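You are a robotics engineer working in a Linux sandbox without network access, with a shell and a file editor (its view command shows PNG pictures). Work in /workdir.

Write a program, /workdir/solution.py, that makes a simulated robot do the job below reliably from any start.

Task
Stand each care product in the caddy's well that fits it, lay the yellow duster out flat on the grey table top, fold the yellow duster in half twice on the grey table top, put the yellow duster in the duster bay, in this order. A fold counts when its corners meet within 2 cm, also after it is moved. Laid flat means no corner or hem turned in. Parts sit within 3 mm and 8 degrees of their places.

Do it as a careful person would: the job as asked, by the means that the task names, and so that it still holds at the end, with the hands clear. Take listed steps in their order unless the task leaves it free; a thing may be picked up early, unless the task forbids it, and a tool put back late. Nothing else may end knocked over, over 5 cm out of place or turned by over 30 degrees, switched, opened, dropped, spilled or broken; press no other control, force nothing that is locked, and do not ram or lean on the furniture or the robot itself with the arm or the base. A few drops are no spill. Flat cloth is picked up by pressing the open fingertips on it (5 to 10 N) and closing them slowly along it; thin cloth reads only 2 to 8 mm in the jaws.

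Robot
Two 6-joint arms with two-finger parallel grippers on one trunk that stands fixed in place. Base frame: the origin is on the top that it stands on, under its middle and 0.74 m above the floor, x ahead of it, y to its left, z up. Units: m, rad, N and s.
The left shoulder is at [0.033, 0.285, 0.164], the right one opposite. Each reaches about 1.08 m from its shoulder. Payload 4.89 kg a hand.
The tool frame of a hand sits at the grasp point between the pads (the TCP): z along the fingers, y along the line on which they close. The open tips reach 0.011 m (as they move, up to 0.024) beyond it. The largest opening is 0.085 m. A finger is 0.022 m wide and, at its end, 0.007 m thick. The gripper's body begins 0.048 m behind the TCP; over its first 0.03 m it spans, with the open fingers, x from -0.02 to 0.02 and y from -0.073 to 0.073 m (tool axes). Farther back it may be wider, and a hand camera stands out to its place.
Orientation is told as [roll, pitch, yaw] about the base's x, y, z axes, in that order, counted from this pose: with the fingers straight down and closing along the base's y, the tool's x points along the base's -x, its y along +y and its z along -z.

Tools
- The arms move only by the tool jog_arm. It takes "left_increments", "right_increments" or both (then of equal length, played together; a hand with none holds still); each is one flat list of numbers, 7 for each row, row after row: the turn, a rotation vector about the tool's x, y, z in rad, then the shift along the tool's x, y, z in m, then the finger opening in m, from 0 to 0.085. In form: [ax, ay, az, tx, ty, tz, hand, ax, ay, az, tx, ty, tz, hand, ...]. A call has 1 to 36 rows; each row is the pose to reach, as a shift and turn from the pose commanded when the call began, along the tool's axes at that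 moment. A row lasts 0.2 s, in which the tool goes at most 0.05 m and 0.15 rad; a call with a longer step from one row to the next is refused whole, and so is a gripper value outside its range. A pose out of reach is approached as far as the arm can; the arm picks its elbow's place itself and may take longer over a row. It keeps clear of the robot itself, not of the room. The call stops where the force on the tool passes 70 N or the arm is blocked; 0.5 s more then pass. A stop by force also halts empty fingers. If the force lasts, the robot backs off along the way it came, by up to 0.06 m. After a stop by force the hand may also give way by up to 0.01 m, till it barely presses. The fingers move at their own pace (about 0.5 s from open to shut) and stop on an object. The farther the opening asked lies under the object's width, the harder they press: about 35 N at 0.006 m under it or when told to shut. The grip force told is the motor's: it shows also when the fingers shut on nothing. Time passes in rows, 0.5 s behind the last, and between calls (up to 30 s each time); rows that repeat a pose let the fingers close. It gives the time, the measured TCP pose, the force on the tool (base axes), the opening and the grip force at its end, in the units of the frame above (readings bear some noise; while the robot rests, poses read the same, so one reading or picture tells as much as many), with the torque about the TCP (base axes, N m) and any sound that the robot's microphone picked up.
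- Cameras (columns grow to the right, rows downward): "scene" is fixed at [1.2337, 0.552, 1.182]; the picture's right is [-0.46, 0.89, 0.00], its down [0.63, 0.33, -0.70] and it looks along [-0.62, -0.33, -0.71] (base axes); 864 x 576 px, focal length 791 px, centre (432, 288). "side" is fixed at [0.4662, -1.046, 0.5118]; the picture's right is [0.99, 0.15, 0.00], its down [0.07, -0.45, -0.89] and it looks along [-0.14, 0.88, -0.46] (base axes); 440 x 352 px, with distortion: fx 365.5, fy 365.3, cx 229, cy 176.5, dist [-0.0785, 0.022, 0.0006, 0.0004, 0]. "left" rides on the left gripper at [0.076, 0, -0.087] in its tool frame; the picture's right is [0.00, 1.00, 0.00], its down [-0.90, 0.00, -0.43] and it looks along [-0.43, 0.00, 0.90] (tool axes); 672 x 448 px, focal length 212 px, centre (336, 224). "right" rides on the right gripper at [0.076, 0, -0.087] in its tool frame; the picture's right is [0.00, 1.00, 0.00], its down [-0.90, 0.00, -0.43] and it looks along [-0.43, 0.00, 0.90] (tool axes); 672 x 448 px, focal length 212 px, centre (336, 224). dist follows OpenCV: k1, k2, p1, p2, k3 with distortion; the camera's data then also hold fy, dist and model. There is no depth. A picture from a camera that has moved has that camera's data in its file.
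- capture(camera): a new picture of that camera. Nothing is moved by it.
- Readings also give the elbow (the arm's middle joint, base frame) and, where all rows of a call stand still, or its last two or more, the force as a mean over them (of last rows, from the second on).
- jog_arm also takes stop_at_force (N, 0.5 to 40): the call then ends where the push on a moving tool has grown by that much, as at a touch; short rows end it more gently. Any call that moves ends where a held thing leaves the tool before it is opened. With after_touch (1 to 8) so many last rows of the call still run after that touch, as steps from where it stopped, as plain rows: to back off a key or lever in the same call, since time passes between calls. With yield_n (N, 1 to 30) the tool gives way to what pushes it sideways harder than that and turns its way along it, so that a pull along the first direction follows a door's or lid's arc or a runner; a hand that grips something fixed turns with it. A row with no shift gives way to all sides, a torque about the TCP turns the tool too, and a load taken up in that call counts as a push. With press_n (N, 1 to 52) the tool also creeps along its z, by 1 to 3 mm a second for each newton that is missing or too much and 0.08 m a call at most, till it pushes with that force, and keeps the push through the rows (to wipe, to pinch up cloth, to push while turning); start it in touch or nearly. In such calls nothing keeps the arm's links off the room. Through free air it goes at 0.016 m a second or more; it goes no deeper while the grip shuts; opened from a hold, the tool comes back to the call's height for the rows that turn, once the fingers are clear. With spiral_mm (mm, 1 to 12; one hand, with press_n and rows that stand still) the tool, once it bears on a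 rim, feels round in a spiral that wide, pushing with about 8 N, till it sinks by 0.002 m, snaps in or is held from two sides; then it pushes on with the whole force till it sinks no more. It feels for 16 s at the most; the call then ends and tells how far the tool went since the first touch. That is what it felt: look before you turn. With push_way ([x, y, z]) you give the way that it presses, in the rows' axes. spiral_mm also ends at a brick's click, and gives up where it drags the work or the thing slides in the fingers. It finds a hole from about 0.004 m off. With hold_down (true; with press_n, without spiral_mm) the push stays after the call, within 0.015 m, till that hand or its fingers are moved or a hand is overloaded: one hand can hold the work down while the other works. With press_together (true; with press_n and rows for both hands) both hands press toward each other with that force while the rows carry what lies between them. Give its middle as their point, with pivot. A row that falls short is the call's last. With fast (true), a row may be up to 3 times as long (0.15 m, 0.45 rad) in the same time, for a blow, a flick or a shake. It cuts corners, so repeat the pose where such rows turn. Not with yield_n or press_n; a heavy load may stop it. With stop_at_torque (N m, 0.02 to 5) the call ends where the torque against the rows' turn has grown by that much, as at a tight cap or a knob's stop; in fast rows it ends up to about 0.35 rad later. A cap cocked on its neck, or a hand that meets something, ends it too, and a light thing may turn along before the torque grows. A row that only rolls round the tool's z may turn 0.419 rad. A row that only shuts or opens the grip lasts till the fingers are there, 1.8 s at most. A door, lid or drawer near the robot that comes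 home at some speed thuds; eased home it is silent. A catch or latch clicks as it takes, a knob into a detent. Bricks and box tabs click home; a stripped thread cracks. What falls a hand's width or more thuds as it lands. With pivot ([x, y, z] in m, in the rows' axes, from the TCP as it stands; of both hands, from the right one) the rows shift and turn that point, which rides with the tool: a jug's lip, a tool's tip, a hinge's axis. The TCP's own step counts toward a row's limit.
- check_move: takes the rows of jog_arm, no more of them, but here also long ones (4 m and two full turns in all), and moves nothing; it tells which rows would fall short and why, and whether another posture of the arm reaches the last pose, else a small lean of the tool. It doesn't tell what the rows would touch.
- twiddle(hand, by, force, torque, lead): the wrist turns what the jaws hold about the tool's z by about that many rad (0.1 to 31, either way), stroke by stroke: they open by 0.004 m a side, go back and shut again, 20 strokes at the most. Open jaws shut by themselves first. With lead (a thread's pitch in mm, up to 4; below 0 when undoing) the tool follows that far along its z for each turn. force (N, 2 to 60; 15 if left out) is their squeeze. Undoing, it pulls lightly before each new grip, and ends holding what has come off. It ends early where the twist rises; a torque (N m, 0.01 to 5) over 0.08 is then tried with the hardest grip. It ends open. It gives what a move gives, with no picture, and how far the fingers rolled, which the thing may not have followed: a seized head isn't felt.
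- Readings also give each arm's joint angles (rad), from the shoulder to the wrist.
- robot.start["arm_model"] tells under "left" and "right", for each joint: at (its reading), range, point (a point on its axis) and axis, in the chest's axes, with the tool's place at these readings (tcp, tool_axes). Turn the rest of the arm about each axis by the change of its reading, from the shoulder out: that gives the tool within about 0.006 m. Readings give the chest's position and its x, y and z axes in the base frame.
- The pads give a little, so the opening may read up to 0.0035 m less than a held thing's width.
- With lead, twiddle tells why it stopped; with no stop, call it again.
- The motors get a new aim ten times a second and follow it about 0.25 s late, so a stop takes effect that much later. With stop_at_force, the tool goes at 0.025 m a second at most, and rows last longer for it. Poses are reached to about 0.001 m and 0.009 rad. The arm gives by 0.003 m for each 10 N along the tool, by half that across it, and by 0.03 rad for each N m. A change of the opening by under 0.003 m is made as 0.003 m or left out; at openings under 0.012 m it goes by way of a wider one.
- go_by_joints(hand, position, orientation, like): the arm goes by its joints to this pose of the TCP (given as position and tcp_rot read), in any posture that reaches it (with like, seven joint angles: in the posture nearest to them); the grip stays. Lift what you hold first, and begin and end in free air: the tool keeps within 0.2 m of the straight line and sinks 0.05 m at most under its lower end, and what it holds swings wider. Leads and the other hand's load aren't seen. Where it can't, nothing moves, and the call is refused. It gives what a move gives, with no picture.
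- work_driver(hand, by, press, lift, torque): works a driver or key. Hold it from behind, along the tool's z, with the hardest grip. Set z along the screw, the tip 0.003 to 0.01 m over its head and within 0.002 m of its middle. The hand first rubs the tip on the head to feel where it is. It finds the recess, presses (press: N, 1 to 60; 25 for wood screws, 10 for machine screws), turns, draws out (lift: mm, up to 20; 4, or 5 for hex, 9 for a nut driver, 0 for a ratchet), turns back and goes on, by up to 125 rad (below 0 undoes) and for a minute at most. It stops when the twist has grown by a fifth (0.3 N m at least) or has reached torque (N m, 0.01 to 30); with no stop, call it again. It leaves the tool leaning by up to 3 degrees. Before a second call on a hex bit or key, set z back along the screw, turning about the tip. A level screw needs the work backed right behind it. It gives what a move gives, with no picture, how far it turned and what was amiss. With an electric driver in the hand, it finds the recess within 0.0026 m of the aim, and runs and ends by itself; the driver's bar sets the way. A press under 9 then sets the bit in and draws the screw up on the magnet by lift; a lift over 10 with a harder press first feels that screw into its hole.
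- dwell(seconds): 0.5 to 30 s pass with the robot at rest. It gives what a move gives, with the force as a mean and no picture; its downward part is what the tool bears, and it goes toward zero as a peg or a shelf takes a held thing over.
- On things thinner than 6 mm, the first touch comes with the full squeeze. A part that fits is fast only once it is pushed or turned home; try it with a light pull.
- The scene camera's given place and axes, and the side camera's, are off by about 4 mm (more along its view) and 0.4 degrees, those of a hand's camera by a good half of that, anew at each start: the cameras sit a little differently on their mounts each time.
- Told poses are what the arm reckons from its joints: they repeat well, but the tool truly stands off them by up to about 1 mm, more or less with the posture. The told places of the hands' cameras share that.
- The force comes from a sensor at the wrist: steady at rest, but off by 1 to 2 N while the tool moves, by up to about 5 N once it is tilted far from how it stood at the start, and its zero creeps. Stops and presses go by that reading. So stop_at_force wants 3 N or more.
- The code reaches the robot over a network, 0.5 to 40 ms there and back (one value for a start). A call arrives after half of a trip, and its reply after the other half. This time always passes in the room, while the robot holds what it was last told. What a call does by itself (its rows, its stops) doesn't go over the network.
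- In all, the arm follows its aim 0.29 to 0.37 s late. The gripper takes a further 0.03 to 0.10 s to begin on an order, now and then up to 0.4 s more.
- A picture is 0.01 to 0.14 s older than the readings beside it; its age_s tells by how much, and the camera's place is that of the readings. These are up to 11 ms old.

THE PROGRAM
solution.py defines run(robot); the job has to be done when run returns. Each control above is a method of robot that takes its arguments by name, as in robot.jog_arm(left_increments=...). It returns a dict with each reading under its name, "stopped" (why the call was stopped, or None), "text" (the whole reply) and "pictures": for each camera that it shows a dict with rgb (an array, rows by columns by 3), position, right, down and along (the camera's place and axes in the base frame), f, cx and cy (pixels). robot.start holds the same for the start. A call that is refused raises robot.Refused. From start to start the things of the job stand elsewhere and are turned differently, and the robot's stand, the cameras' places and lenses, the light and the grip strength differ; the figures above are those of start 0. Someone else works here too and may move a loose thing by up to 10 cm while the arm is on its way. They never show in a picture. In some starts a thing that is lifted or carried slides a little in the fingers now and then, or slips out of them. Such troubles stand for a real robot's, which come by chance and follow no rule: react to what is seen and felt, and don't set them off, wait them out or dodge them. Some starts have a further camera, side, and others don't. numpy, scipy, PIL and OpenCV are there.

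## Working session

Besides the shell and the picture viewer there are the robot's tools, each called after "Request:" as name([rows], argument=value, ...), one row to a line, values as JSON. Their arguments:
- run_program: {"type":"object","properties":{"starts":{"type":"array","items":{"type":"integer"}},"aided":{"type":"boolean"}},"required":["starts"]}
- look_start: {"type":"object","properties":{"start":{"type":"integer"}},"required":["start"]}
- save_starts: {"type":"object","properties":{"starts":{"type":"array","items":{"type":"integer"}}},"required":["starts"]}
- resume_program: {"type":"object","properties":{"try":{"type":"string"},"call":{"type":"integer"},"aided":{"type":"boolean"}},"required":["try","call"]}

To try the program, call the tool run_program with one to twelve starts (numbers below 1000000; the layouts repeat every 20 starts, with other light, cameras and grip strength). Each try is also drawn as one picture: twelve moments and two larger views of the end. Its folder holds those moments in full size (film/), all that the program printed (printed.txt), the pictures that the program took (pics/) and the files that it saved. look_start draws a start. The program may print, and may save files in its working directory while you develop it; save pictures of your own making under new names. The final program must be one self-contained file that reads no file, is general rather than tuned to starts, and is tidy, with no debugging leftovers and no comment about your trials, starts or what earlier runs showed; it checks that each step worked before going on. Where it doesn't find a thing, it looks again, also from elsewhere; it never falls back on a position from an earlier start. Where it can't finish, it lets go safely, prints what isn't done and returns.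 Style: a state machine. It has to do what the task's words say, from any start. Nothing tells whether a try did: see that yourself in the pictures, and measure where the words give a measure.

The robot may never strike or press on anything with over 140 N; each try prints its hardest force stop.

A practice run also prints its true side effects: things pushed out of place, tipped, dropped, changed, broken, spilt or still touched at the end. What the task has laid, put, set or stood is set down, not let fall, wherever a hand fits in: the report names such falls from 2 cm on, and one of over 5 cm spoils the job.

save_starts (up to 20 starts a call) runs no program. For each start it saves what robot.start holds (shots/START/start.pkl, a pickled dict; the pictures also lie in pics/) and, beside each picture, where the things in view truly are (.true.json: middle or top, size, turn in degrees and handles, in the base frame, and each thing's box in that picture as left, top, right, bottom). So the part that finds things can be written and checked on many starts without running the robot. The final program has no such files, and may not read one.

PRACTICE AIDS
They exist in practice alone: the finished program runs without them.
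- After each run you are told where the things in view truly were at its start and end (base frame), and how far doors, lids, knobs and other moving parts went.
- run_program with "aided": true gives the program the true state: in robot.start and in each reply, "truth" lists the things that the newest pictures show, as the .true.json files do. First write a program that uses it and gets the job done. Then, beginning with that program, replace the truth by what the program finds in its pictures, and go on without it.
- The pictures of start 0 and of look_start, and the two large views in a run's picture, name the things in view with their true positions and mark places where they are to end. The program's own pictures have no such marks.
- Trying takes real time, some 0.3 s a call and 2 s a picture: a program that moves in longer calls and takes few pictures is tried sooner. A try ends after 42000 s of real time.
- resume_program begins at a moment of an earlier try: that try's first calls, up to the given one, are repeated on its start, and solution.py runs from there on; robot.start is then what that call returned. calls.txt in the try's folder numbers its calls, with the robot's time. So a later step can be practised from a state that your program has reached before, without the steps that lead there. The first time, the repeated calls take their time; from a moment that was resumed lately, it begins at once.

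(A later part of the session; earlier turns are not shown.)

```bash
cd /workdir && cat src/00_head.py src/30_motion.py src/90_job.py
```

```text
"""Stand seven care products in their wells, then spread, fold and stow a duster.

The job is a state machine (class Job, at the end). Below it lie a model of the
two arms, a motion layer, and the picture analysis for caddy, products and cloth.

A pose is the array [x, y, z, yaw, pitch, roll] of a hand's grasp point in the
base frame. Its yaw is not wrapped: it stays within half a turn of the arm's
heading, so that a straight line between two poses never winds up the wrist.
"""
import itertools
import math
import time
from collections import Counter, deque
from dataclasses import dataclass, replace
from enum import Enum, auto
from functools import cached_property

import cv2
import numpy as np
from scipy import ndimage
from scipy.spatial.transform import Rotation

HANDS = ("left", "right")
OTHER = {"left": "right", "right": "left"}
UP, AHEAD = np.array([0.0, 0.0, 1.0]), np.array([1.0, 0.0])
OPEN = 0.085


class Trouble(Exception):
    """A step has not worked; the state machine decides how to go on."""


def norm(v):
    return np.linalg.norm(v, axis=-1)


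def unit(v):
    v = np.asarray(v, float)
    return v / np.maximum(norm(v), 1e-9)[..., None]


def dot(a, b):
    return (a * b).sum(-1)


def wrap(angle, period=2 * math.pi):
    return (angle + period / 2) % period - period / 2


def bearing(v):
    v = np.asarray(v)
    return np.arctan2(v[..., 1], v[..., 0])


def direction(angle):
    return np.stack([np.cos(angle), np.sin(angle)], -1)


def across(v):
    """The plane vector v turned left by a right angle."""
    return np.stack([-v[..., 1], v[..., 0]], -1)


def at_height(xy, z):
    xy = np.asarray(xy, float)[..., :2]
    return np.concatenate([xy, np.broadcast_to(z, xy.shape[:-1])[..., None]], -1)


# ---------------------------------------------------------------- moving

ROWS_PER_CALL, ROW_SHIFT, ROW_TURN = 36, 0.045, 0.135
OWN_MARGIN, ARMS_MARGIN = 0.012, 0.02
GIVE_PER_NEWTON = 0.0003
PARKING = {"left": make_pose([[0.50, 0.50, 0.40]]),
           "right": make_pose([[0.50, -0.50, 0.40], [0.53, -0.42, 0.40], [0.56, -0.34, 0.40], [0.58, -0.26, 0.40]])}


def row_count(a, b, step=ROW_SHIFT):
    turn = Rotation.from_matrix(tool_axes(a).T @ tool_axes(b)).magnitude()
    turn = max(turn, norm(b[3:] - a[3:]))
    return max(1, math.ceil(norm(b[:3] - a[:3]) / step - 1e-6), math.ceil(turn / ROW_TURN))


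def traced(poses, step=ROW_SHIFT):
    """All rows along straight lines through these poses, the first included."""
    lines = [np.linspace(a, b, row_count(a, b, step) + 1)[1:] for a, b in zip(poses, poses[1:])]
    return np.concatenate([np.asarray(poses[:1], float)] + lines)


class Hands:
    """Drives the two hands and keeps track of what they were told."""

    def __init__(self, robot):
        self.robot = robot
        self.arm = {hand: Arm(robot.start, hand) for hand in HANDS}
        self.reading = dict(robot.start)
        self.aim = {hand: self.pose(hand) for hand in HANDS}
        self.opening = {hand: min(self.width(hand), OPEN) for hand in HANDS}
        self.parked = {hand: PARKING[hand][0] for hand in HANDS}
        self.load = dict.fromkeys(HANDS)
        self.out_of_reach, self.table_front = [], np.inf

    def pose(self, hand):
        roll, pitch, yaw = self.reading[f"{hand}_tcp_rot"]
        return self.arm[hand].unwound(make_pose(self.reading[f"{hand}_position"], yaw, pitch, roll))

    def width(self, hand):
        return self.reading[f"{hand}_width"]

    def body(self, hand, pose=None):
        return self.arm[hand].body(self.aim[hand] if pose is None else pose, self.opening[hand])

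    def call(self, name, **arguments):
        try:
            reply = getattr(self.robot, name)(**arguments)
        except self.robot.Refused as refusal:
            raise Trouble(f"{name} was refused: {refusal}") from refusal
        self.reading.update(reply)
        return reply

    def increments(self, hand, poses, openings):
        axes = tool_axes(self.aim[hand])
        turns = Rotation.from_matrix(axes.T @ tool_axes(poses)).as_rotvec()
        shifts = (poses[:, :3] - self.aim[hand][:3]) @ axes
        return np.column_stack([turns, shifts, np.clip(openings, 0, OPEN)]).ravel().tolist()

    def play(self, rows, openings=None, **options):
        """Play rows of poses for one hand or both; tells why they stopped, or None."""
        count = len(next(iter(rows.values())))
        openings = {hand: np.broadcast_to((openings or {}).get(hand, self.opening[hand]), count)
                    for hand in rows}
        for first in range(0, count, ROWS_PER_CALL):
            part = slice(first, first + ROWS_PER_CALL)
            lists = {f"{hand}_increments": self.increments(hand, np.asarray(poses[part]), openings[hand][part])
                     for hand, poses in rows.items()}
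            stopped = self.call("jog_arm", **lists, **options)["stopped"]
            for hand, poses in rows.items():
                self.aim[hand], self.opening[hand] = np.array(poses[part][-1]), float(openings[hand][part][-1])
                self.follow(hand, 0.0 if stopped or "press_n" in options else 0.006)
                push = options.get("press_n", 0.0) * tool_axes(self.aim[hand]) @ options.get("push_way", UP)
                self.aim[hand][:3] += GIVE_PER_NEWTON * push
            if stopped:
                return stopped
        return None

    def follow(self, hand, tolerance):
        """Take the aim from the readings where the rows no longer tell it."""
        pose = self.pose(hand)
        if norm(pose[3:] - self.aim[hand][3:]) > 0.03:
            self.aim[hand] = pose
        elif norm(pose[:3] - self.aim[hand][:3]) >= tolerance:
            self.aim[hand][:3] = pose[:3]

    def rows_through(self, paths, step):
        """The rows that go through lists of poses, the hands in step."""
        paths = {hand: [self.aim[hand], *np.reshape(path, (-1, 6))] for hand, path in paths.items()}
        rows = {hand: [] for hand in paths}
        for leg in range(1, max(map(len, paths.values()))):
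            ends = {hand: (path[min(leg, len(path)) - 1], path[min(leg, len(path) - 1)])
                    for hand, path in paths.items()}
            count = max(row_count(a, b, step) for a, b in ends.values())
            for hand, (a, b) in ends.items():
                rows[hand] += list(np.linspace(a, b, count + 1)[1:])
        return rows

    def move(self, paths, step=ROW_SHIFT, openings=None, **options):
        return self.play(self.rows_through(paths, step), openings, **options)

    def go(self, paths, step=ROW_SHIFT, openings=None):
        """A move through free air, which has to arrive."""
        stopped = self.move(paths, step, openings)
        if stopped:
            raise Trouble(stopped)
        for hand, path in paths.items():
            goal = np.reshape(path, (-1, 6))[-1]
            if norm(self.pose(hand)[:3] - goal[:3]) > 0.012 or norm(self.pose(hand)[3:] - goal[3:]) > 0.06:
                self.out_of_reach.append((hand, goal))
                raise Trouble(f"the {hand} hand fell short")

    def grip(self, openings):
        return self.play({hand: [self.aim[hand]] for hand in openings}, openings)

    def open_to(self, openings):
        if any(abs(opening - self.opening[hand]) > 0.002 for hand, opening in openings.items()):
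            self.grip(openings)

    def rise(self, height):
        """Draw each hand that is lower straight up to this height."""
        for hand in HANDS:
            if self.aim[hand][2] < height - 0.005:
                self.move({hand: moved(self.aim[hand], z=height)})

    def reachable(self, hand, poses):
        """Which poses are not like one that this hand has fallen short of."""
        fine = np.ones(poses.shape[:-1], bool)
        for goal in (goal for tried, goal in self.out_of_reach if tried == hand):
            off = poses - goal
            fine &= (norm(off[..., :3]) > 0.04) | (np.abs(off[..., 3]) > 0.45) | (norm(off[..., 4:]) > 0.12)
        return fine

    def gap(self, hand, poses, opening, things, other=None):
        """The room that each pose leaves; below zero it must not be used."""
        body = self.arm[hand].body(poses, opening)
        balls = whole(body)
        gaps = [own_gap(body, self.table_front) - OWN_MARGIN, room_gap(balls, things),
                ball_gap(balls, whole(self.body(OTHER[hand], other))) - ARMS_MARGIN]
        if self.load[hand] is not None:
            gaps.append(room_gap(carried(self.load[hand], poses), things))
        return np.minimum.reduce(gaps)

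    def route(self, hand, goal, things, lowest=0.0):
        """The shortest of a few simple ways to a pose that keeps clear, or None."""
        start, ways = self.aim[hand], [[goal]]
        for z in (0.0, 0.16, 0.22, 0.32, 0.42):
            z = max(z, start[2], goal[2], lowest)
            first, last = moved(start, z=z), moved(goal, z=z)
            ways.append([first, last, goal])
            for x, share in itertools.product((0.36, 0.48), (0.15, 0.5, 0.85)):
                via = first + share * (last - first)
                via[0] = max(via[0], x)
                ways += [[via, goal], [first, via, last, goal]]
        ends = self.gap(hand, np.array([start, goal]), self.opening[hand], things)
        for way in sorted(ways, key=lambda way: len(traced([start] + way))):
            poses = traced([start] + way, 0.02)
            travelled = np.minimum(norm(poses[:, :2] - start[:2]), norm(poses[:, :2] - goal[:2]))
            needed = np.minimum(0.012, min(ends[0], max(ends[1], 0.0)) - 0.001 + 0.3 * travelled)
            if poses[travelled > 0.001, 2].min(initial=1.0) >= lowest - 1e-6:
                if (self.gap(hand, poses, self.opening[hand], things) >= needed).all():
                    return way
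        return None

    def travel(self, hand, goal, things, opening=None, lowest=0.0):
        goal = self.arm[hand].unwound(goal)
        way = self.route(hand, goal, things, lowest)
        if way is None:
            self.out_of_reach.append((hand, goal))
            raise Trouble(f"no clear way for the {hand} hand")
        self.go({hand: way}, openings=None if opening is None else {hand: opening})

    def choose_parking(self, things):
        for hand, poses in PARKING.items():
            gaps = room_gap(whole(self.body(hand, poses)), things)
            self.parked[hand] = poses[np.argmax(np.minimum(gaps, 0.015))]

    def arrange(self, goals, things, openings=None, lowest=0.0):
        """Bring the hands to these poses and park a hand that has none: together if that is clear, else in turn."""
        goals = {hand: self.arm[hand].unwound(goals.get(hand, self.parked[hand])) for hand in HANDS}
        openings = {hand: (openings or {}).get(hand, OPEN) for hand in HANDS}
        count = max(row_count(self.aim[hand], goals[hand], 0.02) for hand in HANDS)
        lines = {hand: np.linspace(self.aim[hand], goals[hand], count + 1) for hand in HANDS}
        gaps = [self.gap(hand, lines[hand], max(openings[hand], self.opening[hand]), things, lines[OTHER[hand]])
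                for hand in HANDS]
        if np.min(gaps) > 0.008 and min(line[:, 2].min() for line in lines.values()) >= lowest:
            self.go(goals, openings=openings)
            return
        self.open_to({hand: min(openings[hand], self.opening[hand]) for hand in HANDS})
        waiting = [hand for hand in HANDS if norm(self.aim[hand] - goals[hand]) > 0.005]
        if len(waiting) == 2 and all(self.route(hand, goals[hand], things, lowest) is None for hand in HANDS):
            for hand in sorted(HANDS, key=lambda hand: self.route(hand, self.parked[hand], things, lowest) is None):
                self.travel(hand, self.parked[hand], things, lowest=lowest)
        waiting.sort(key=lambda hand: (self.route(hand, goals[hand], things, lowest) is None, -goals[hand][2]))
        for hand in waiting:
            self.travel(hand, goals[hand], things, openings[hand], lowest)
        self.open_to(openings)


# ---------------------------------------------------------------- the job


class State(Enum):
    SURVEY = auto()
    SEARCH = auto()
    CHOOSE = auto()
    PICK = auto()
    CARRY = auto()
    INSERT = auto()
    SET_DOWN = auto()
    CHECK_WELLS = auto()
    RECOVER_PRODUCT = auto()
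    INSPECT = auto()
    HANG = auto()
    OPEN_OUT = auto()
    SPREAD = auto()
    SMOOTH = auto()
    SLIDE = auto()
    FOLD = auto()
    STOW = auto()
    NUDGE = auto()
    RECOVER_DUSTER = auto()
    FINISH = auto()


class Job:
    """Runs the states; each one checks its own step and names the next."""

    VISITS = {State.SURVEY: 3, State.INSPECT: 70, State.RECOVER_PRODUCT: 25, State.RECOVER_DUSTER: 20}

    def __init__(self, robot):
        self.hands = Hands(robot)
        self.scene = Scene(self.hands)
        products = self.products = ProductSteps(self.hands, self.scene)
        duster = self.duster = DusterSteps(self.hands, self.scene)
        self.product_steps = {
            State.SURVEY: products.survey, State.SEARCH: products.search, State.CHOOSE: products.choose,
            State.PICK: products.pick, State.CARRY: products.carry, State.INSERT: products.insert,
            State.SET_DOWN: products.set_down, State.CHECK_WELLS: products.check_wells,
            State.RECOVER_PRODUCT: products.recover}
        self.duster_steps = {
            State.INSPECT: duster.inspect, State.HANG: duster.hang, State.OPEN_OUT: duster.open_out,
            State.SPREAD: duster.spread, State.SMOOTH: duster.smooth, State.SLIDE: duster.slide,
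            State.FOLD: duster.fold, State.STOW: duster.stow, State.NUDGE: duster.nudge,
            State.RECOVER_DUSTER: duster.recover}

    def step(self, state):
        try:
            return {**self.product_steps, **self.duster_steps}[state]()
        except Trouble as trouble:
            print(f"{state.name.lower()}: {trouble}")
            return State.RECOVER_PRODUCT if state in self.product_steps else State.RECOVER_DUSTER

    def run(self):
        state, visits = State.SURVEY, Counter()
        while state is not State.FINISH and visits[state] < self.VISITS.get(state, 80):
            visits[state] += 1
            state = self.step(state)
        self.finish()

    def finish(self):
        """Leave the hands empty and clear, and say what is not done."""
        hands, scene = self.hands, self.scene
        try:
            if self.products.grip:
                self.products.release_crooked(self.products.transfer.hand)
                hands.load = dict.fromkeys(HANDS)
            self.duster.recover()
            hands.arrange({}, scene.things())
        except Trouble as trouble:
            print(f"finish: {trouble}")
        undone = [f"the {kind.name} is not in its well" for kind in KINDS if kind not in scene.seated]
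        if not self.duster.stowed:
            undone.append("the duster is not " + ("in its bay" if self.duster.folds == 2 else "folded and in its bay"))
        print("Not done: " + "; ".join(undone) if undone else "Done.")


def run(robot):
    Job(robot).run()
```

```bash
cd /workdir && cat src/60_scene.py src/43_products.py
```

```text
# ---------------------------------------------------------------- what is known of the table

SURE, DOUBTFUL, GONE = 0.32, 0.22, 0.12
CALM = 0.25


class Scene:
    """Takes the pictures and keeps track of table, caddy and products."""

    def __init__(self, hands):
        self.hands = hands
        self.mounts = {hand: np.zeros(6) for hand in HANDS}
        self.recent = deque(maxlen=8)
        self.table = self.caddy = None
        self.loose, self.last_seen = {}, {}
        self.seated, self.given_up, self.mistaken = [], [], []

    def products(self, without=None):
        seats = [self.caddy.seat(kind) for kind in self.seated]
        return [product for product in seats + list(self.loose.values()) if product.kind != without]

    def things(self, without=None):
        return [self.caddy] + self.products(without) if self.caddy else []

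    @property
    def missing(self):
        return [kind for kind in KINDS if kind not in (*self.loose, *self.seated, *self.given_up)]

    def note(self, product):
        kind = product.kind
        self.forget(kind)
        self.last_seen[kind] = product.middle
        if product.upright and norm(product.origin - self.caddy.seat(kind).origin) < 0.0045:
            self.seated.append(kind)
        else:
            self.loose[kind] = product

    def forget(self, kind):
        self.loose.pop(kind, None)
        self.seated = [other for other in self.seated if other != kind]

    def see(self, hand):
        """A picture from a hand's camera, once the arm has come to rest."""
        hands = self.hands
        time.sleep(CALM)
        shot = hands.call("capture", camera=hand)["pictures"][hand]
        arms = [hands.arm[arm].body(hands.pose(arm), np.clip(hands.width(arm), 0, OPEN)) for arm in HANDS]
        self.recent.append(Picture(shot, joined(*map(whole, arms)), self.mounts[hand]))
        return self.recent[-1]

    def look_at(self, target, distance, choice=0):
        """Look down on a point with whichever hand can; choice picks another side to look from."""
        hands, things = self.hands, self.things()
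        for hand in sorted(HANDS, key=lambda hand: abs(target[1] - 0.08 - hands.arm[hand].foot[1])):
            poses = view_poses(hands, hand, target, distance, things)
            if choice:
                poses = poses[np.abs(poses[:, 4]) > 0.1]
            if len(poses):
                hands.arrange({hand: poses[3 * choice % len(poses)]}, things)
                return self.see(hand)
        raise Trouble("no pose to look from")

    def measure_front(self):
        """Find the table's front edge exactly in the last picture, as the place where its grey ends."""
        picture, xs = self.recent[-1], self.table[1, 0] + np.arange(-0.015, 0.015, 0.0005)
        pixels = picture.project(spread_out(xs, np.arange(-0.25, 0.15, 0.004)).reshape(-1, len(xs), 3))
        colours = sampled(picture.colour, pixels)[picture.sees(pixels).all(1)]
        if len(colours) > 20:
            tints = np.median(colours[..., ::2] / colours[..., 1:2], 0)
            off = norm(tints - tints[:10].mean(0))
            self.table[1, 0] = self.hands.table_front = xs[np.argmax(off > 0.35 * np.median(off[-16:]))]

    def calibrate(self, hand):
        """Look at the caddy from several sides, which tells how the hand's camera is mounted."""
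        hands, things = self.hands, self.things()
        poses = view_poses(hands, hand, self.caddy.to_base(BLOCK_TOP * UP), 0.19, things)
        pictures = []
        while len(poses) and len(pictures) < 3:
            pose, poses = poses[0], poses[np.abs(wrap(poses[:, 3] - poses[0, 3])) > 1.2]
            poses = poses[np.argsort(np.abs(poses[:, 4]) + 0.2 * np.abs(poses[:, 3] - pose[3]))]
            try:
                hands.arrange({hand: pose}, things, lowest=0.09)
            except Trouble:
                continue
            pictures.append(self.see(hand))
        if len(pictures) > 1:
            caddy, mount, met = calibrate(pictures, self.caddy)
            if met > 0.65:
                self.caddy, self.mounts[hand] = caddy, mount

    def refit_caddy(self, picture, held=()):
        """Fit the caddy to a picture, and search for it if it has been moved; tells whether it showed."""
        caddy, met = fit_caddy([picture], self.caddy, self.products() + list(held))
        if met < 0.55:
            caddy, met = find_caddy([picture], held)
            caddy, met = fit_caddy([picture], caddy, [*map(caddy.seat, self.seated), *held])
        if met >= 0.55:
            self.caddy = caddy
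        return met >= 0.55

    def places(self, pictures):
        """Points of the table and the caddy that a product could rest on, as far as they are in view."""
        places = spread_out(*(np.arange(low + 0.01, high, 0.005) for low, high in self.table.T))
        places = places[np.any([picture.sees(picture.project(places)) & (norm(places - picture.place) < 0.6)
                                for picture in pictures], 0)]
        on_block = self.caddy.distance(at_height(places, 0.02)) < 0
        places[:, 2] = np.where(on_block, BLOCK_TOP, np.where(self.caddy.footprint(places) < 0, BAY_FLOOR, 0))
        return places

    def find(self, pictures, tilt=0.0, rise=0.0, slack=0.0):
        """Look in these pictures for the missing products, resting with this tilt."""
        if not self.missing:
            return
        places, found = self.places(pictures) + rise * UP, []
        wells = np.array([self.caddy.seat(kind).origin for kind in KINDS])
        for kind in self.missing:
            for score, product in sightings(pictures, kind, np.vstack([places, wells]), tilt, self.products(), slack):
                mistakes = sum(old.kind == kind and norm(old.middle - product.middle) < 0.02 for old in self.mistaken)
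                found.append((score - 0.06 * mistakes, product))
        for score, product in sorted(found, key=lambda pair: -pair[0]):
            vacant = all(other.distance(product.middle) > 0.004 for other in self.products())
            if score > SURE + 0.04 * slack and vacant and product.kind in self.missing:
                self.note(product)

    def review(self, picture):
        """Check the products that a picture shows plainly, and forget those that are no longer there."""
        for product in self.products():
            others = self.products(product.kind)
            if product.upright and in_plain_view(picture, product, others):
                score, fitted = rated([picture], product, others)
                if score < (GONE if product.kind in self.seated else DOUBTFUL):
                    self.forget(product.kind)
                elif product.kind in self.loose and norm(fitted.origin - product.origin) > 0.005:
                    self.note(fitted)

    def bare(self, spot, radius):
        """Whether the newest picture of a spot on the table shows no cloth there."""
        points = spot + at_height(radius * np.array([0.5, 1.0])[:, None, None] * direction(np.arange(12) * math.pi / 6), 0.0)
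        for picture in reversed(self.recent):
            pixels = picture.project(points)
            if picture.sees(pixels).all():
                return (yellowness(sampled(picture.colour, pixels)) < 0.25).all()
        return False

    def free_spots(self, product, lying=False):
        """Places on the table to put a product for a while, the handiest first."""
        radius = product.kind.height / 2 if lying else product.kind.radius
        spots = spread_out(np.arange(0.24, self.table[1, 0] - 0.08, 0.04), np.arange(-0.42, 0.2, 0.04))
        room = room_gap((spots[:, None] + 0.02 * UP, np.array([radius])), self.things(product.kind))
        costs = (norm(spots[:, :2] - (0.36, -0.12)) + 0.5 * norm(spots[:, :2] - product.middle[:2])
                 + 5 * np.maximum(0.08 - room, 0))
        if product.upright and product.origin[2] < 0.003:
            costs[norm(spots - product.origin) < 0.06] = np.inf
        order = [i for i in np.argsort(costs) if room[i] > 0.03 and np.isfinite(costs[i])]
        bare = (spots[i] for i in order if self.bare(spots[i], radius + 0.015))
        return [Product(product.kind, spot) for spot in itertools.islice(bare, 8)]


TABLE_SIZE = np.array([0.70, 1.20])


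def find_table(pictures):
    """The table top's least and greatest (x, y), from the first long edges ahead and beyond the right arm's foot."""
    xs, ys = np.arange(0.25, 0.76, 0.003), np.arange(-0.10, -0.86, -0.003)
    plane = spread_out(xs, ys).reshape(len(ys), len(xs), 3)
    ahead, beyond = xs > 0.45, ys < -0.46
    edges = []
    for places, lines, along in ((xs[ahead], plane[ys > -0.42][:, ahead].swapaxes(0, 1), (0, 0.003, 0)),
                                 (ys[beyond], plane[beyond][:, xs < 0.48], (0.003, 0, 0))):
        met, seen = 0.0, 0.0
        for picture in pictures:
            pixels = picture.project(lines)
            heading, free = direction(2 * bearing(picture.project(lines + along) - pixels)), picture.sees(pixels)
            met, seen = met + (free * dot(sampled(picture.grain, pixels), heading)).sum(1), seen + free.sum(1)
        straight = met / (seen + 10)
        edges.append(places[np.argmax(straight > 0.6 * straight.max())])
    front, right = edges
    return np.array([[front - TABLE_SIZE[0], right], [front, right + TABLE_SIZE[1]]])


def colour_likeness(picture, skin, origins, axes):
    """For many placings of a product: the area with the right colour, that in view, and all of it.

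    A patch is taken to be the brighter, the more it faces upward than on a standing product.
    """
    points, normals, colours = skin
    eyes = unit(np.einsum("ni,nij->nj", picture.place - origins, axes) - points.mean(0))
    areas = eyes @ normals.T
    placing, index = np.nonzero(areas > 0.3 * norm(normals))
    pixels = picture.project(origins[placing] + np.einsum("nij,nj->ni", axes[placing], points[index]))
    middle, spread = np.moveaxis(np.array(list(COLOURS.values()))[colours[index]], 1, 0)
    facing = unit(normals)[index]
    lit = 0.6 * (dot(axes[placing, 2], facing) - facing[:, 2])
    off = (sampled(picture.tints, pixels) - middle - np.outer(lit, (0, 0, 1))) / spread
    area, seen = areas[placing, index], picture.sees(pixels)
    return np.array([np.bincount(placing, values, len(origins))
                     for values in (area * seen * np.exp(-dot(off, off) / 4), area * seen, area)])


def product_likeness(pictures, product):
    """How well edges and colours speak for each of a product's placings, from 0 to 1."""
    kind, origins = product.kind, np.reshape(product.origin, (-1, 3))
    axes = np.broadcast_to(product.axes, (len(origins), 3, 3))
    colour = likeness(pictures, colour_likeness, kind.skin, origins, axes)
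    likely = np.argsort(-colour)[:6000]
    edges = np.zeros(len(origins))
    edges[likely] = likeness(pictures, edge_likeness, kind.wire, origins[likely], axes[likely])
    return np.sqrt(np.maximum(edges, 0) * colour)


def fit_product(pictures, product, others, slack=0.0):
    """Fit a standing or lying product; with slack it may rest higher and aslant, as on cloth."""
    half = product.kind.height / 2

    def make(change):
        yaw, tilt = product.yaw + change[3], product.tilt + change[4]
        return Product(product.kind, product.middle + change[:3] - half * turned_axes(yaw, tilt)[:, 2], yaw, tilt)

    turns = product.kind.square or not product.upright
    spreads = (0.005, 0.005, 0.0005 + 0.01 * slack, 0.2 if turns else 1e-6, 1e-6 + 0.2 * slack)
    change, met = fit(pictures, make, spreads, others)
    return make(change), met


def busy(pictures, points):
    """Which of these points have edges around them in most of the pictures that show them."""
    votes = 0
    for picture in pictures:
        pixels = picture.project(points)
        edges = cv2.dilate(np.uint8(norm(picture.grain) > 0.25), np.ones((29, 29), np.uint8))
        votes = votes + picture.sees(pixels) * (sampled(edges, pixels) - 0.6)
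    return votes > 0


def rated(pictures, product, others, slack=0.0):
    """The product fitted anew, and how sure the pictures make it."""
    product, met = fit_product(pictures, product, others, slack)
    return product_likeness(pictures, product)[0] * math.sqrt(met), product


def sightings(pictures, kind, places, tilt, others, slack=0.0):
    """The best few (likeness, product) for a kind that rests with this tilt on one of these places."""
    rise = kind.height / 2 * math.cos(tilt) + kind.radius * math.sin(tilt)
    heights = (rise,) if tilt else (0.2 * kind.height, kind.height)
    places = places[np.any([busy(pictures, places + height * UP) for height in heights], 0)] + rise * UP
    for other in others:
        places = places[other.distance(places) > 0.5 * kind.radius]
    if not len(places):
        return []
    yaws = np.arange(24) * math.pi / 12 if tilt else np.arange(4 if kind.square else 1) * math.pi / 8
    yaws, middles = np.repeat(yaws, len(places)), np.tile(places, (len(yaws), 1))
    origins = middles - kind.height / 2 * turned_axes(yaws, tilt)[..., 2]
    scores, found = product_likeness(pictures, Product(kind, origins, yaws, tilt)), []
    while len(found) < 4 and scores.max() > 0.12:
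        best = scores.argmax()
        found.append(rated(pictures, Product(kind, origins[best], yaws[best], tilt), others, slack))
        scores[(norm(middles - middles[best]) < 0.015) & (np.cos(yaws - yaws[best]) > 0)] = 0
    return found


def in_plain_view(picture, product, others):
    points = product.point(np.linspace(0.1, 1.0, 4)[:, None] * product.kind.height)
    pixels = picture.project(points)
    return (norm(product.middle - picture.place) < 0.45 and np.abs(pixels[:, 0] - picture.centre[0]).max() < 280
            and pixels[:, 1].min() > 12 and unhidden(picture, points, [(other, 0.004) for other in others]).all())


def fit_held(picture, product, others):
    """Fit a held product, whose yaw is the hand's: it may have slid down between the pads, or, seldom, tilted."""
    kind, axes, found = product.kind, turned_axes(product.yaw), []

    def shifted(change):
        tilt = product.tilt + change[3]
        pivot = product.point(kind.grip_height) + axes @ change[:3]
        return Product(kind, pivot - kind.grip_height * turned_axes(product.yaw, tilt)[:, 2], product.yaw, tilt)

    for tilt, down in itertools.product((0, -0.1, 0.1), (0, 0.004, 0.008, 0.012)):
        start, doubt = np.array([0, 0, -down, tilt]), 0.06 * bool(down) + 0.2 * bool(tilt)
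        if all(score < 0.95 - doubt for score, _ in found):
            change, met = fit([picture], lambda change: shifted(start + change), HELD_SPREAD, others, (3, 2, 1.5))
            found.append((met - doubt, shifted(start + change)))
    return max(found, key=lambda pair: pair[0])
```

```bash
cd /workdir && cat src/80_duster.py
```

```text
# ---------------------------------------------------------------- the steps for the duster

CLOTH_IN_JAWS = (0.0011, 0.02)
WIDE_SWEEP, STROKE_FORCE, TOP_LAYER_FORCE = 0.06, 6.0, 5.0
VIEW_DISTANCES = (0.48, 0.40, 0.32)


def corner_likeness(corner):
    return min(corner.lengths.min(), 0.06) + 0.2 * min(corner.lengths.max(), 0.12) - 0.15 * abs(corner.angle - math.pi / 2)


def hem_flaws(outline, a, b, heading):
    """How little the line from one corner to another looks like a whole hem with the cloth on its left.

    Corners that trailed behind when the cloth was laid towards `heading` are the likeliest true ones.
    """
    span, aside = norm(b.place - a.place), (outline.points - a.place) @ across(unit(b.place - a.place))
    if not 0.18 < span < 0.40 or aside.max() < -aside.min():
        return np.inf
    ahead = outline.points @ heading
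    less, more = sorted((ahead.max() - corner.place @ heading) / max(np.ptp(ahead), 0.01) for corner in (a, b))
    return (max(span - SIDE - 0.01, 0) / 0.005 + max(SIDE - span, 0) / 0.1 - aside.min() / 0.07
            + 0.85 * sum(abs(corner.angle - math.pi / 2) for corner in (a, b)) - 2 * more - 0.65 * less)


class DusterSteps:
    """The states that lay the duster flat, fold it and stow it."""

    def __init__(self, hands, scene):
        self.hands, self.scene, self.map = hands, scene, TableMap()
        self.outline = self.expected = self.plan = None
        self.heading, self.crease = np.zeros(2), np.zeros(2)
        self.folds, self.stowed = None, False
        self.moves, self.lengths = [], np.zeros(2)

    @property
    def space(self):
        """The workspace; after a miss, the fingers pass closer to the table's edge."""
        misses = min(self.moves.count(State.RECOVER_DUSTER), 2)
        return Workspace(self.scene.table, self.scene.caddy, EDGE_GAP - 0.0015 * misses)

    @property
    def pinch(self):
        """The first pinch of the plan in hand."""
        return next(iter(self.plan.values()))[0]

    def find(self):
        """Look down on the duster until all of it is in view."""
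        scene = self.scene
        places = [self.space.middle if self.expected is None else self.expected]
        places += [np.array(point) for point in ((0.36, -0.2), (0.36, 0.15), (0.40, 0.42), (0.36, -0.45))]
        distance, best = VIEW_DISTANCES[self.folds or 0], None
        for _ in range(6):
            place = places.pop(0)
            picture = scene.look_at(at_height(np.maximum(place, (0.3, -0.45)), 0.0), distance)
            outline, distance = self.map.outline(picture, scene.caddy), VIEW_DISTANCES[0]
            if outline and outline.cut < 0.01 and norm(outline.middle - place) < 0.1:
                return outline
            if outline and best is None:
                places.insert(0, outline.middle)
            elif outline or not places:
                return outline or best
            best = outline or best
        return best

    def inspect(self):
        """See how the duster lies, and choose what to do with it next."""
        self.hands.choose_parking(self.scene.things())
        outline = self.outline = self.find()
        if outline is None and self.moves[-3:] == [State.RECOVER_DUSTER] * 3:
            return State.FINISH
        if outline is None:
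            raise Trouble("the duster was not found")
        self.expected = outline.middle
        if self.folds is None:
            if not self.lies_flat(outline):
                return self.next_to_unfold(outline)
            self.begin_stage(0)
        elif len(self.moves) > 4 or not self.folded_well(outline):
            print("The duster does not lie true, so it is opened again.")
            self.begin_stage(None)
            return State.HANG
        self.stowed = self.folds == 2 and self.in_bay(outline.points)
        if self.stowed:
            return State.FINISH
        if self.folds == 2 and self.in_bay(outline.middle):
            return State.NUDGE
        if not self.stands_out():
            return State.SLIDE
        return State.STOW if self.folds == 2 else State.FOLD

    def begin_stage(self, folds):
        """Go on with the duster crumpled (None), flat (0) or folded so many times."""
        self.folds, self.moves, self.lengths = folds, [], np.zeros(2)

    def lies_flat(self, outline):
        return (self.moves[-1:] == [State.SMOOTH] and outline.sides.min() > SIDE - 0.001 and outline.dent < 0.01
                and outline.area > 1.015 * SIDE ** 2 and self.scene.caddy.footprint(outline.points).min() > 0.005)

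    def folded_well(self, outline):
        """Whether the outline is that of the whole, a half or a quarter whose corners meet."""
        off = np.sort(outline.sides) - SIDE / 2 * np.array([[2, 2, 2, 2], [1, 1, 2, 2], [1, 1, 1, 1]][self.folds])
        if self.folds == 2 and self.in_bay(outline.middle) and outline.stepped(self.scene.recent[-1], -self.crease):
            return False
        return -0.025 < off.min() and off.max() < 0.018 and outline.dent < 0.016

    def sides_to_take(self):
        """The sides by which the duster may be taken next, as their ends and the direction into the cloth."""
        ways = [self.crease] if self.folds == 2 else across(np.outer((1, -1), self.crease))
        sides = [self.tips_towards(way)[:2] for way in ([AHEAD] if self.lengths.any() or not self.folds else ways)]
        return [(ends, across(unit(ends[1] - ends[0]))) for ends in sides]

    def tips_towards(self, way):
        """The corners from the side that faces this way on; an end that droops is told as if it lay flat."""
        tips = self.outline.tips_towards(way)
        along = tips[:2] - tips[:1:-1]
        tips[:2] += unit(along) * np.maximum(self.lengths - norm(along), 0)[:, None]
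        return tips

    def measure_ends(self, way):
        """The corners from the side that faces this way on; keeps the cloth's lengths behind that side."""
        tips = self.tips_towards(way)
        self.lengths = norm(tips[:2] - tips[:1:-1])
        return tips

    def stands_out(self):
        """Whether a side to be taken lies far enough over the table's edge for a finger to get under it."""
        wanted = self.scene.table[1, 0] + OVERHANG
        return any(np.abs(ends[:, 0] - wanted).max() < 0.014 and abs(ends[:, 0].mean() - wanted) < 0.008
                   for ends, _ in self.sides_to_take())

    def in_bay(self, points):
        local = (points - self.space.bay) @ self.scene.caddy.axes[:2, :2]
        return bool((np.abs(local) < np.add(BAY_HALF, 0.001)).all())

    def next_to_unfold(self, outline):
        """Hang the duster by a corner, open it by both ends, then spread and smooth it until that leads no further."""
        share = outline.area / SIDE ** 2
        since = list(itertools.takewhile(lambda state: state is not State.HANG, reversed(self.moves)))
        if self.moves and not since and np.ptp(outline.points @ self.heading) > 0.3:
            return State.OPEN_OUT
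        if share > 0.86 and self.heading.any() and State.SPREAD in since[:2]:
            return State.SMOOTH
        patience = 0 if share < 0.3 else 2 if share < 0.6 else 4 if share < 0.85 else 8
        flaws = min((flaws for flaws, _, _ in self.hems()), default=np.inf)
        fit = flaws < (2.0 if self.heading.any() and since else 0.5)
        return State.SPREAD if fit and since.count(State.SPREAD) < patience else State.HANG

    def hems(self):
        """The pairs of corners that may be the ends of a hem, as (flaws, first, second), the likeliest first."""
        pairs = [(hem_flaws(self.outline, a, b, self.heading), a, b)
                 for a, b in itertools.permutations(self.outline.corners, 2)]
        return sorted((pair for pair in pairs if np.isfinite(pair[0])), key=lambda pair: pair[0])

    def hang(self):
        """Lift the duster by one corner and lay it out lengthwise, which brings out the opposite corner."""
        corners = sorted(self.outline.corners, key=lambda corner: -corner_likeness(corner))
        doubled = self.moves[-1:] == [State.SPREAD]
        pinches = [Pinch.of_tip(corner) if doubled and corner_likeness(corner) > 0.03
                   else Pinch.of_hem(corner.place, corner.inward, WIDE_SWEEP) for corner in corners]
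        pinches += [Pinch.of_hem(point, self.outline.inward(point), WIDE_SWEEP) for point in self.outline.points[::60]]
        if self.outline.area < 0.3 * SIDE ** 2:
            pinches = [replace(pinch, force=TOP_LAYER_FORCE) for pinch in pinches]
        tries = self.moves.count(State.HANG)
        skipped = int(tries > 2 and tries % 2 == 1)
        return self.unfold(State.HANG, [(cost + 3 * rank, ways) for rank, pinch in enumerate(pinches[skipped:])
                                        for cost, ways in self.space.hangs(pinch)])

    def open_out(self):
        """Lift the drawn-out duster by both its ends and lay it out sideways, which brings out a third corner."""
        outline = self.outline
        first = outline.points[np.argmax(outline.points @ self.heading)]
        second = outline.points[np.argmax(norm(outline.points - first))]
        axis, options = unit(second - first), []
        for twists in itertools.product((0.0, -0.45, 0.45), (0.0, -0.45, 0.45)):
            pinches = [Pinch.of_hem(point, turned(unit(outline.inward(point) + way * axis), twist), WIDE_SWEEP)
                       for point, way, twist in zip((first, second), (1, -1), twists)]
            ways = self.space.spreads(pinches, (across(axis), -across(axis)), math.sqrt(2) * SIDE, slack=True)
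            options += [(cost + 4 * np.abs(twists).sum(), led) for cost, led in ways]
        return self.unfold(State.OPEN_OUT, options)

    def corner_pinch(self, corner, along, body):
        """Pinch square to the hem beside a corner, or straight into the corner if there is no cloth for that."""
        line = corner.place + INSET * along + np.arange(-0.01, 0.04, 0.001)[:, None] * body
        pinch = Pinch.of_hem(line[np.argmax(self.outline.distance(line) < 0)], body)
        if corner.angle < 1.2 or self.outline.distance(np.linspace(line[-1], pinch.place, 3)).max() > -0.008:
            return Pinch.of_hem(corner.place, self.outline.inward(corner.place))
        return pinch

    def spread(self):
        """Lift the duster by both ends of a hem and lay it out."""
        options, rumpled = [], self.outline.area < 0.9 * SIDE ** 2
        for flaws, a, b in self.hems()[:4]:
            along = unit(b.place - a.place)
            body = across(along)
            pinches = [self.corner_pinch(a, along, body), self.corner_pinch(b, -along, body)]
            slack = rumpled or norm(b.place - a.place) < SIDE - 0.01
            ways = self.space.spreads(pinches, [body], SIDE + 0.06 * rumpled, slack)
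            options += [(cost + 3 * flaws, led) for cost, led in ways]
        return self.unfold(State.SPREAD, options)

    def unfold(self, move, options):
        self.moves.append(move)
        self.take(options, LIFTED)
        self.lay(LIFTED, self.draw_taut())
        self.heading = unit(self.pinch.way[-1, :2] - self.pinch.way[-2, :2])
        self.expected = self.release_hem() - 0.11 * self.heading
        return State.INSPECT

    def smooth(self):
        """Press on both ends of a hem and draw it outward: first the hem that was held, then the opposite one."""
        outline, wanted = self.outline, self.heading * (-1 if self.moves[-1] is State.SMOOTH else 1)
        self.moves.append(State.SMOOTH)
        ends, body = outline.side_towards(wanted)
        inner = ends + 0.01 * np.outer((1, -1), unit(ends[1] - ends[0]))
        lines = inner[:, None] + np.arange(-0.02, 0.1, 0.001)[:, None] * body
        points = np.array([line[np.argmax(outline.distance(line) < -0.003)] + 0.001 * body for line in lines])
        lacking = SIDE + 0.007 - np.ptp(outline.frame @ body) + ((points - ends) @ body).max()
        apart = np.clip(outline.distance(ends) * 1.5, 0.008, 0.03)
        self.approach(list(self.space.smoothings(points, -body, np.clip(1.5 * lacking + 0.02, 0.03, 0.07), apart)))
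        self.hands.go({hand: moved(poses[1], 0.003 * UP) for hand, (_, poses) in self.plan.items()})
        shares = np.clip(np.arange(-2, 7) / 6, 0, 1)[:, None]
        self.press({hand: self.hands.aim[hand] + shares * (poses[3] - poses[2])
                    for hand, (_, poses) in self.plan.items()})
        self.expected = self.withdraw() + SIDE / 2 * body
        return State.INSPECT

    def slide(self):
        """Press on the duster and slide it until the side to be taken next stands out over the table's edge."""
        self.push([self.space.slides(*side, self.folds) for side in self.sides_to_take()], 0.0)
        if not self.folds and not self.lengths.any():
            self.scene.measure_front()
        turn = self.pinch.way[-1, 3]
        self.measure_ends(turned(AHEAD, -turn))
        self.crease = turned(self.crease, turn)
        self.moves.append(State.SLIDE)
        self.expected = self.withdraw() - (0.12, 0.0, 0.04)[self.folds] * AHEAD
        return State.INSPECT

    def nudge(self):
        """Slide the duster off the bay's wall to the middle of the bay."""
        self.moves.append(State.NUDGE)
        self.push([self.space.nudge(self.outline.middle)], BAY_FLOOR)
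        self.withdraw()
        self.expected = self.space.bay
        return State.INSPECT

    def push(self, options, floor):
        """Press open fingertips on the duster for the best of these options, and take it along their way."""
        hands, height = self.hands, floor + 0.004 + 0.002 * self.folds + tip_length(SLIDE_SPAN) - TIP
        self.approach(options)
        hands.go({hand: moved(poses[1], height * UP) for hand, (_, poses) in self.plan.items()}, 0.02)
        paths = {hand: hands.aim[hand] + poses[[2, 2, 2, *range(2, len(poses))]] - poses[2]
                 for hand, (_, poses) in self.plan.items()}
        self.press(hands.rows_through(paths, 0.01))

    def fold(self):
        """Take the side that stands out over the table's edge and lay it on the opposite side."""
        tips = self.measure_ends(AHEAD)
        self.take(list(self.space.fold_overs(tips[:2], tips[:1:-1], self.lengths, self.folds)), ARCHED)
        self.lay(ARCHED, self.aim_fold(tips))
        self.crease = self.pinch.outward
        self.expected = self.release_end() + 0.1 * self.crease
        self.begin_stage(self.folds + 1)
        return State.INSPECT

    def aim_fold(self, tips):
        """Look where the far corners lie now; gives each hand's shift that lays the held corners on them."""
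        corners = tips[:1:-1].copy()
        for side, hand in enumerate(self.plan):
            outline = self.map.outline(self.scene.see(hand), self.scene.caddy, learn=False)
            corners[side] = outline.tip(tips, 3 - side) if outline else corners[side]
        holds, planned = np.swapaxes([(pinch.place, pinch.way[-1, :2]) for pinch, _ in self.plan.values()], 0, 1)
        shifts = landings(holds, corners, self.lengths) - planned
        line = unit(planned[1] - planned[0])
        weights = 0.5 + 0.5 * self.folds * (line @ self.crease) * np.array([1, -1])
        shifts += np.outer(weights @ shifts @ line - shifts @ line, line)
        return dict(zip(self.plan, np.clip(shifts, (-0.012, -0.02), (0.035, 0.02))))

    def stow(self):
        """Draw the duster into the bay by the middle of its second fold."""
        (ends, inward), = self.sides_to_take()
        self.take(list(self.space.stows(ends.mean(0), inward)), LIFTED)
        self.lengths = np.zeros(2)
        self.lay(LIFTED, {})
        self.crease = self.scene.caddy.axes[:2, 1]
        self.expected = self.release_fold() - 0.03 * self.crease
        return State.INSPECT

    def approach(self, options):
        """Bring the hands over the duster for the best of these options, and see that it still lies there."""
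        hands, things = self.hands, self.scene.things()
        plan = best_plan(hands, options, things)
        if not plan:
            raise Trouble("the duster cannot be reached")
        hands.arrange({hand: poses[0] for hand, (_, poses) in plan.items()}, things,
                      {hand: pinch.opening for hand, (pinch, _) in plan.items()})
        hand, (pinch, _) = next(iter(plan.items()))
        if self.changed(self.scene.see(hand), pinch.place) > (0.4 if State.RECOVER_DUSTER in self.moves[-2:] else 0.2):
            raise Trouble("the duster has been moved")
        self.plan = plan

    def take(self, options, lifted):
        """Pinch up the duster for the best of these options, and lift it along the first part of the way."""
        self.approach(options)
        self.sweep()
        self.check_hold("the duster was not pinched")
        self.hands.go({hand: poses[3:lifted] for hand, (_, poses) in self.plan.items()}, 0.04)
        self.check_hold("the duster has slipped")

    def draw_taut(self):
        """Part the hands as far as planned or until the cloth is taut; gives each hand's shift from the plan."""
        hands, plan = self.hands, self.plan
        if len(plan) == 2:
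            now, then = (plan["left"][1][index, :3] - plan["right"][1][index, :3] for index in (LIFTED - 1, LIFTED))
            half = np.array([1, -1])[:, None] * (then - now) / 2
            goals = {hand: moved(hands.aim[hand], shift) for hand, shift in zip(HANDS, half)}
            if norm(then - now) > 0.002 and hands.move(goals, 0.003, stop_at_force=4):
                return {hand: (hands.aim[hand] - goals[hand])[:3] - 0.003 * unit(shift)
                        for hand, shift in zip(HANDS, half)}
        return {}

    def lay(self, lifted, shifts):
        """Take the duster along the rest of the way, with each hand shifted as told."""
        self.hands.go({hand: moved(poses[lifted:], shifts.get(hand, (0, 0)))
                       for hand, (_, poses) in self.plan.items()}, 0.028)
        self.check_hold("the duster has slipped")

    def check_hold(self, complaint):
        if not all(map(self.holds, self.plan)):
            raise Trouble(complaint)

    def changed(self, picture, place):
        """The share of the table around a place where the cloth no longer lies as its outline says."""
        points = place + spread_out(*2 * [np.arange(-0.09, 0.091, 0.01)])[:, :2]
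        yellow, seen = self.map.yellow(picture, self.scene.caddy, points)
        outside = self.outline.distance(points)
        clear = seen & (np.abs(outside) > 0.008 + 0.006 * (self.folds or 0)) & (points[:, 0] < self.scene.table[1, 0] - 0.005)
        return (yellow != (outside < 0))[clear].sum() / max(clear.sum(), 1)

    def holds(self, hand):
        return CLOTH_IN_JAWS[0] < self.hands.width(hand) < CLOTH_IN_JAWS[1]

    def press(self, rows, openings=None, force=None):
        """Play rows with the fingertips pressing down, if both hands can push that way, else along the fingers."""
        ways = np.array([-UP @ tool_axes(poses[0]) for poses in rows.values()])
        options = {"push_way": ways[0].tolist()} if ways[0, 2] < 0.999 and np.ptp(ways, axis=0).max() < 0.05 else {}
        stopped = self.hands.play(rows, openings, press_n=force or self.pinch.force, **options)
        if stopped:
            raise Trouble(stopped)

    def sweep(self):
        """Close the fingers slowly: on the table with their tips pressing down, beyond its edge freely."""
        rows, openings = {}, {}
        for hand, (pinch, poses) in self.plan.items():
            rows[hand], openings[hand] = pinch.sweep(poses)
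        self.hands.go({hand: rows[hand][0] for hand in rows}, 0.03)
        for hand in rows:
            self.hands.follow(hand, 0.003)
        if not isinstance(self.pinch, EdgeGrip):
            self.press(rows, openings)
        elif stopped := self.hands.play(rows, openings):
            raise Trouble(stopped)

    def release_hem(self):
        """Tuck the held hem's flap forward, and stroke the gathered cloth out flat as the fingers open."""
        hands, outward = self.hands, {hand: pinch.outward for hand, (pinch, _) in self.plan.items()}
        hands.go({hand: moved(hands.aim[hand], (*-0.016 * outward[hand], -0.013)) for hand in outward}, 0.01)
        shares, common = np.array([0, 0, 0.25, 0.5, 0.75, 1]), np.mean(list(outward.values()), 0)
        self.press({hand: [moved(hands.aim[hand], share * (0.016 * way + 0.006 * common)) for share in shares]
                    for hand, way in outward.items()}, force=STROKE_FORCE)
        rows, openings = {}, {}
        for hand, way in outward.items():
            openings[hand] = np.clip(np.arange(-1, 11) / 8, 0, 1) * (self.plan[hand][0].opening + 0.002)
            rows[hand] = [moved(hands.aim[hand], (*opening / 2 * way, tip_length(opening) - TIP))
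                          for opening in openings[hand]]
        self.press(rows, openings, STROKE_FORCE)
        return self.withdraw()

    def release_fold(self):
        hands = self.hands
        openings = (0.01, 0.015, 0.02, 0.02)
        hands.play({hand: [hands.aim[hand]] * len(openings) for hand in self.plan}, dict.fromkeys(self.plan, openings))
        return self.withdraw()

    def release_end(self):
        """Open, and move on so that the rear fingers tip the cloth's end over."""
        hands, shifts = self.hands, np.outer((0, 0, 0, 0.01, 0.02, 0.03), -self.crease)
        hands.play({hand: [moved(hands.aim[hand], shift) for shift in shifts] for hand in self.plan},
                   dict.fromkeys(self.plan, LET_GO))
        return self.withdraw()

    def withdraw(self):
        """Draw the open hands back along their fingers; gives the point between them."""
        hands, aims = self.hands, {hand: self.hands.aim[hand] for hand in self.plan}
        self.plan = None
        goals = {hand: backed(aim, 0.08) for hand, aim in aims.items()}
        if hands.move(goals, 0.03):
            hands.go(goals, 0.03)
        return np.mean(list(aims.values()), 0)[:2]

    def recover(self):
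        """After trouble: take cloth that still hangs in a hand to the end of its way, let go and rise."""
        hands = self.hands
        if self.plan:
            for hand, (_, poses) in self.plan.items():
                if self.holds(hand) and hands.aim[hand][2] > TIP + 0.02:
                    passed = 3 + np.argmin(norm(poses[3:-1, :3] - hands.aim[hand][:3]))
                    hands.move({hand: poses[passed + 1:] for hand, (_, poses) in self.plan.items()}, 0.03)
                    break
            hands.grip({hand: pinch.opening for hand, (pinch, _) in self.plan.items()})
            self.heading = np.zeros(2)
        self.plan = None
        self.moves.append(State.RECOVER_DUSTER)
        hands.rise(0.14)
        return State.INSPECT
```

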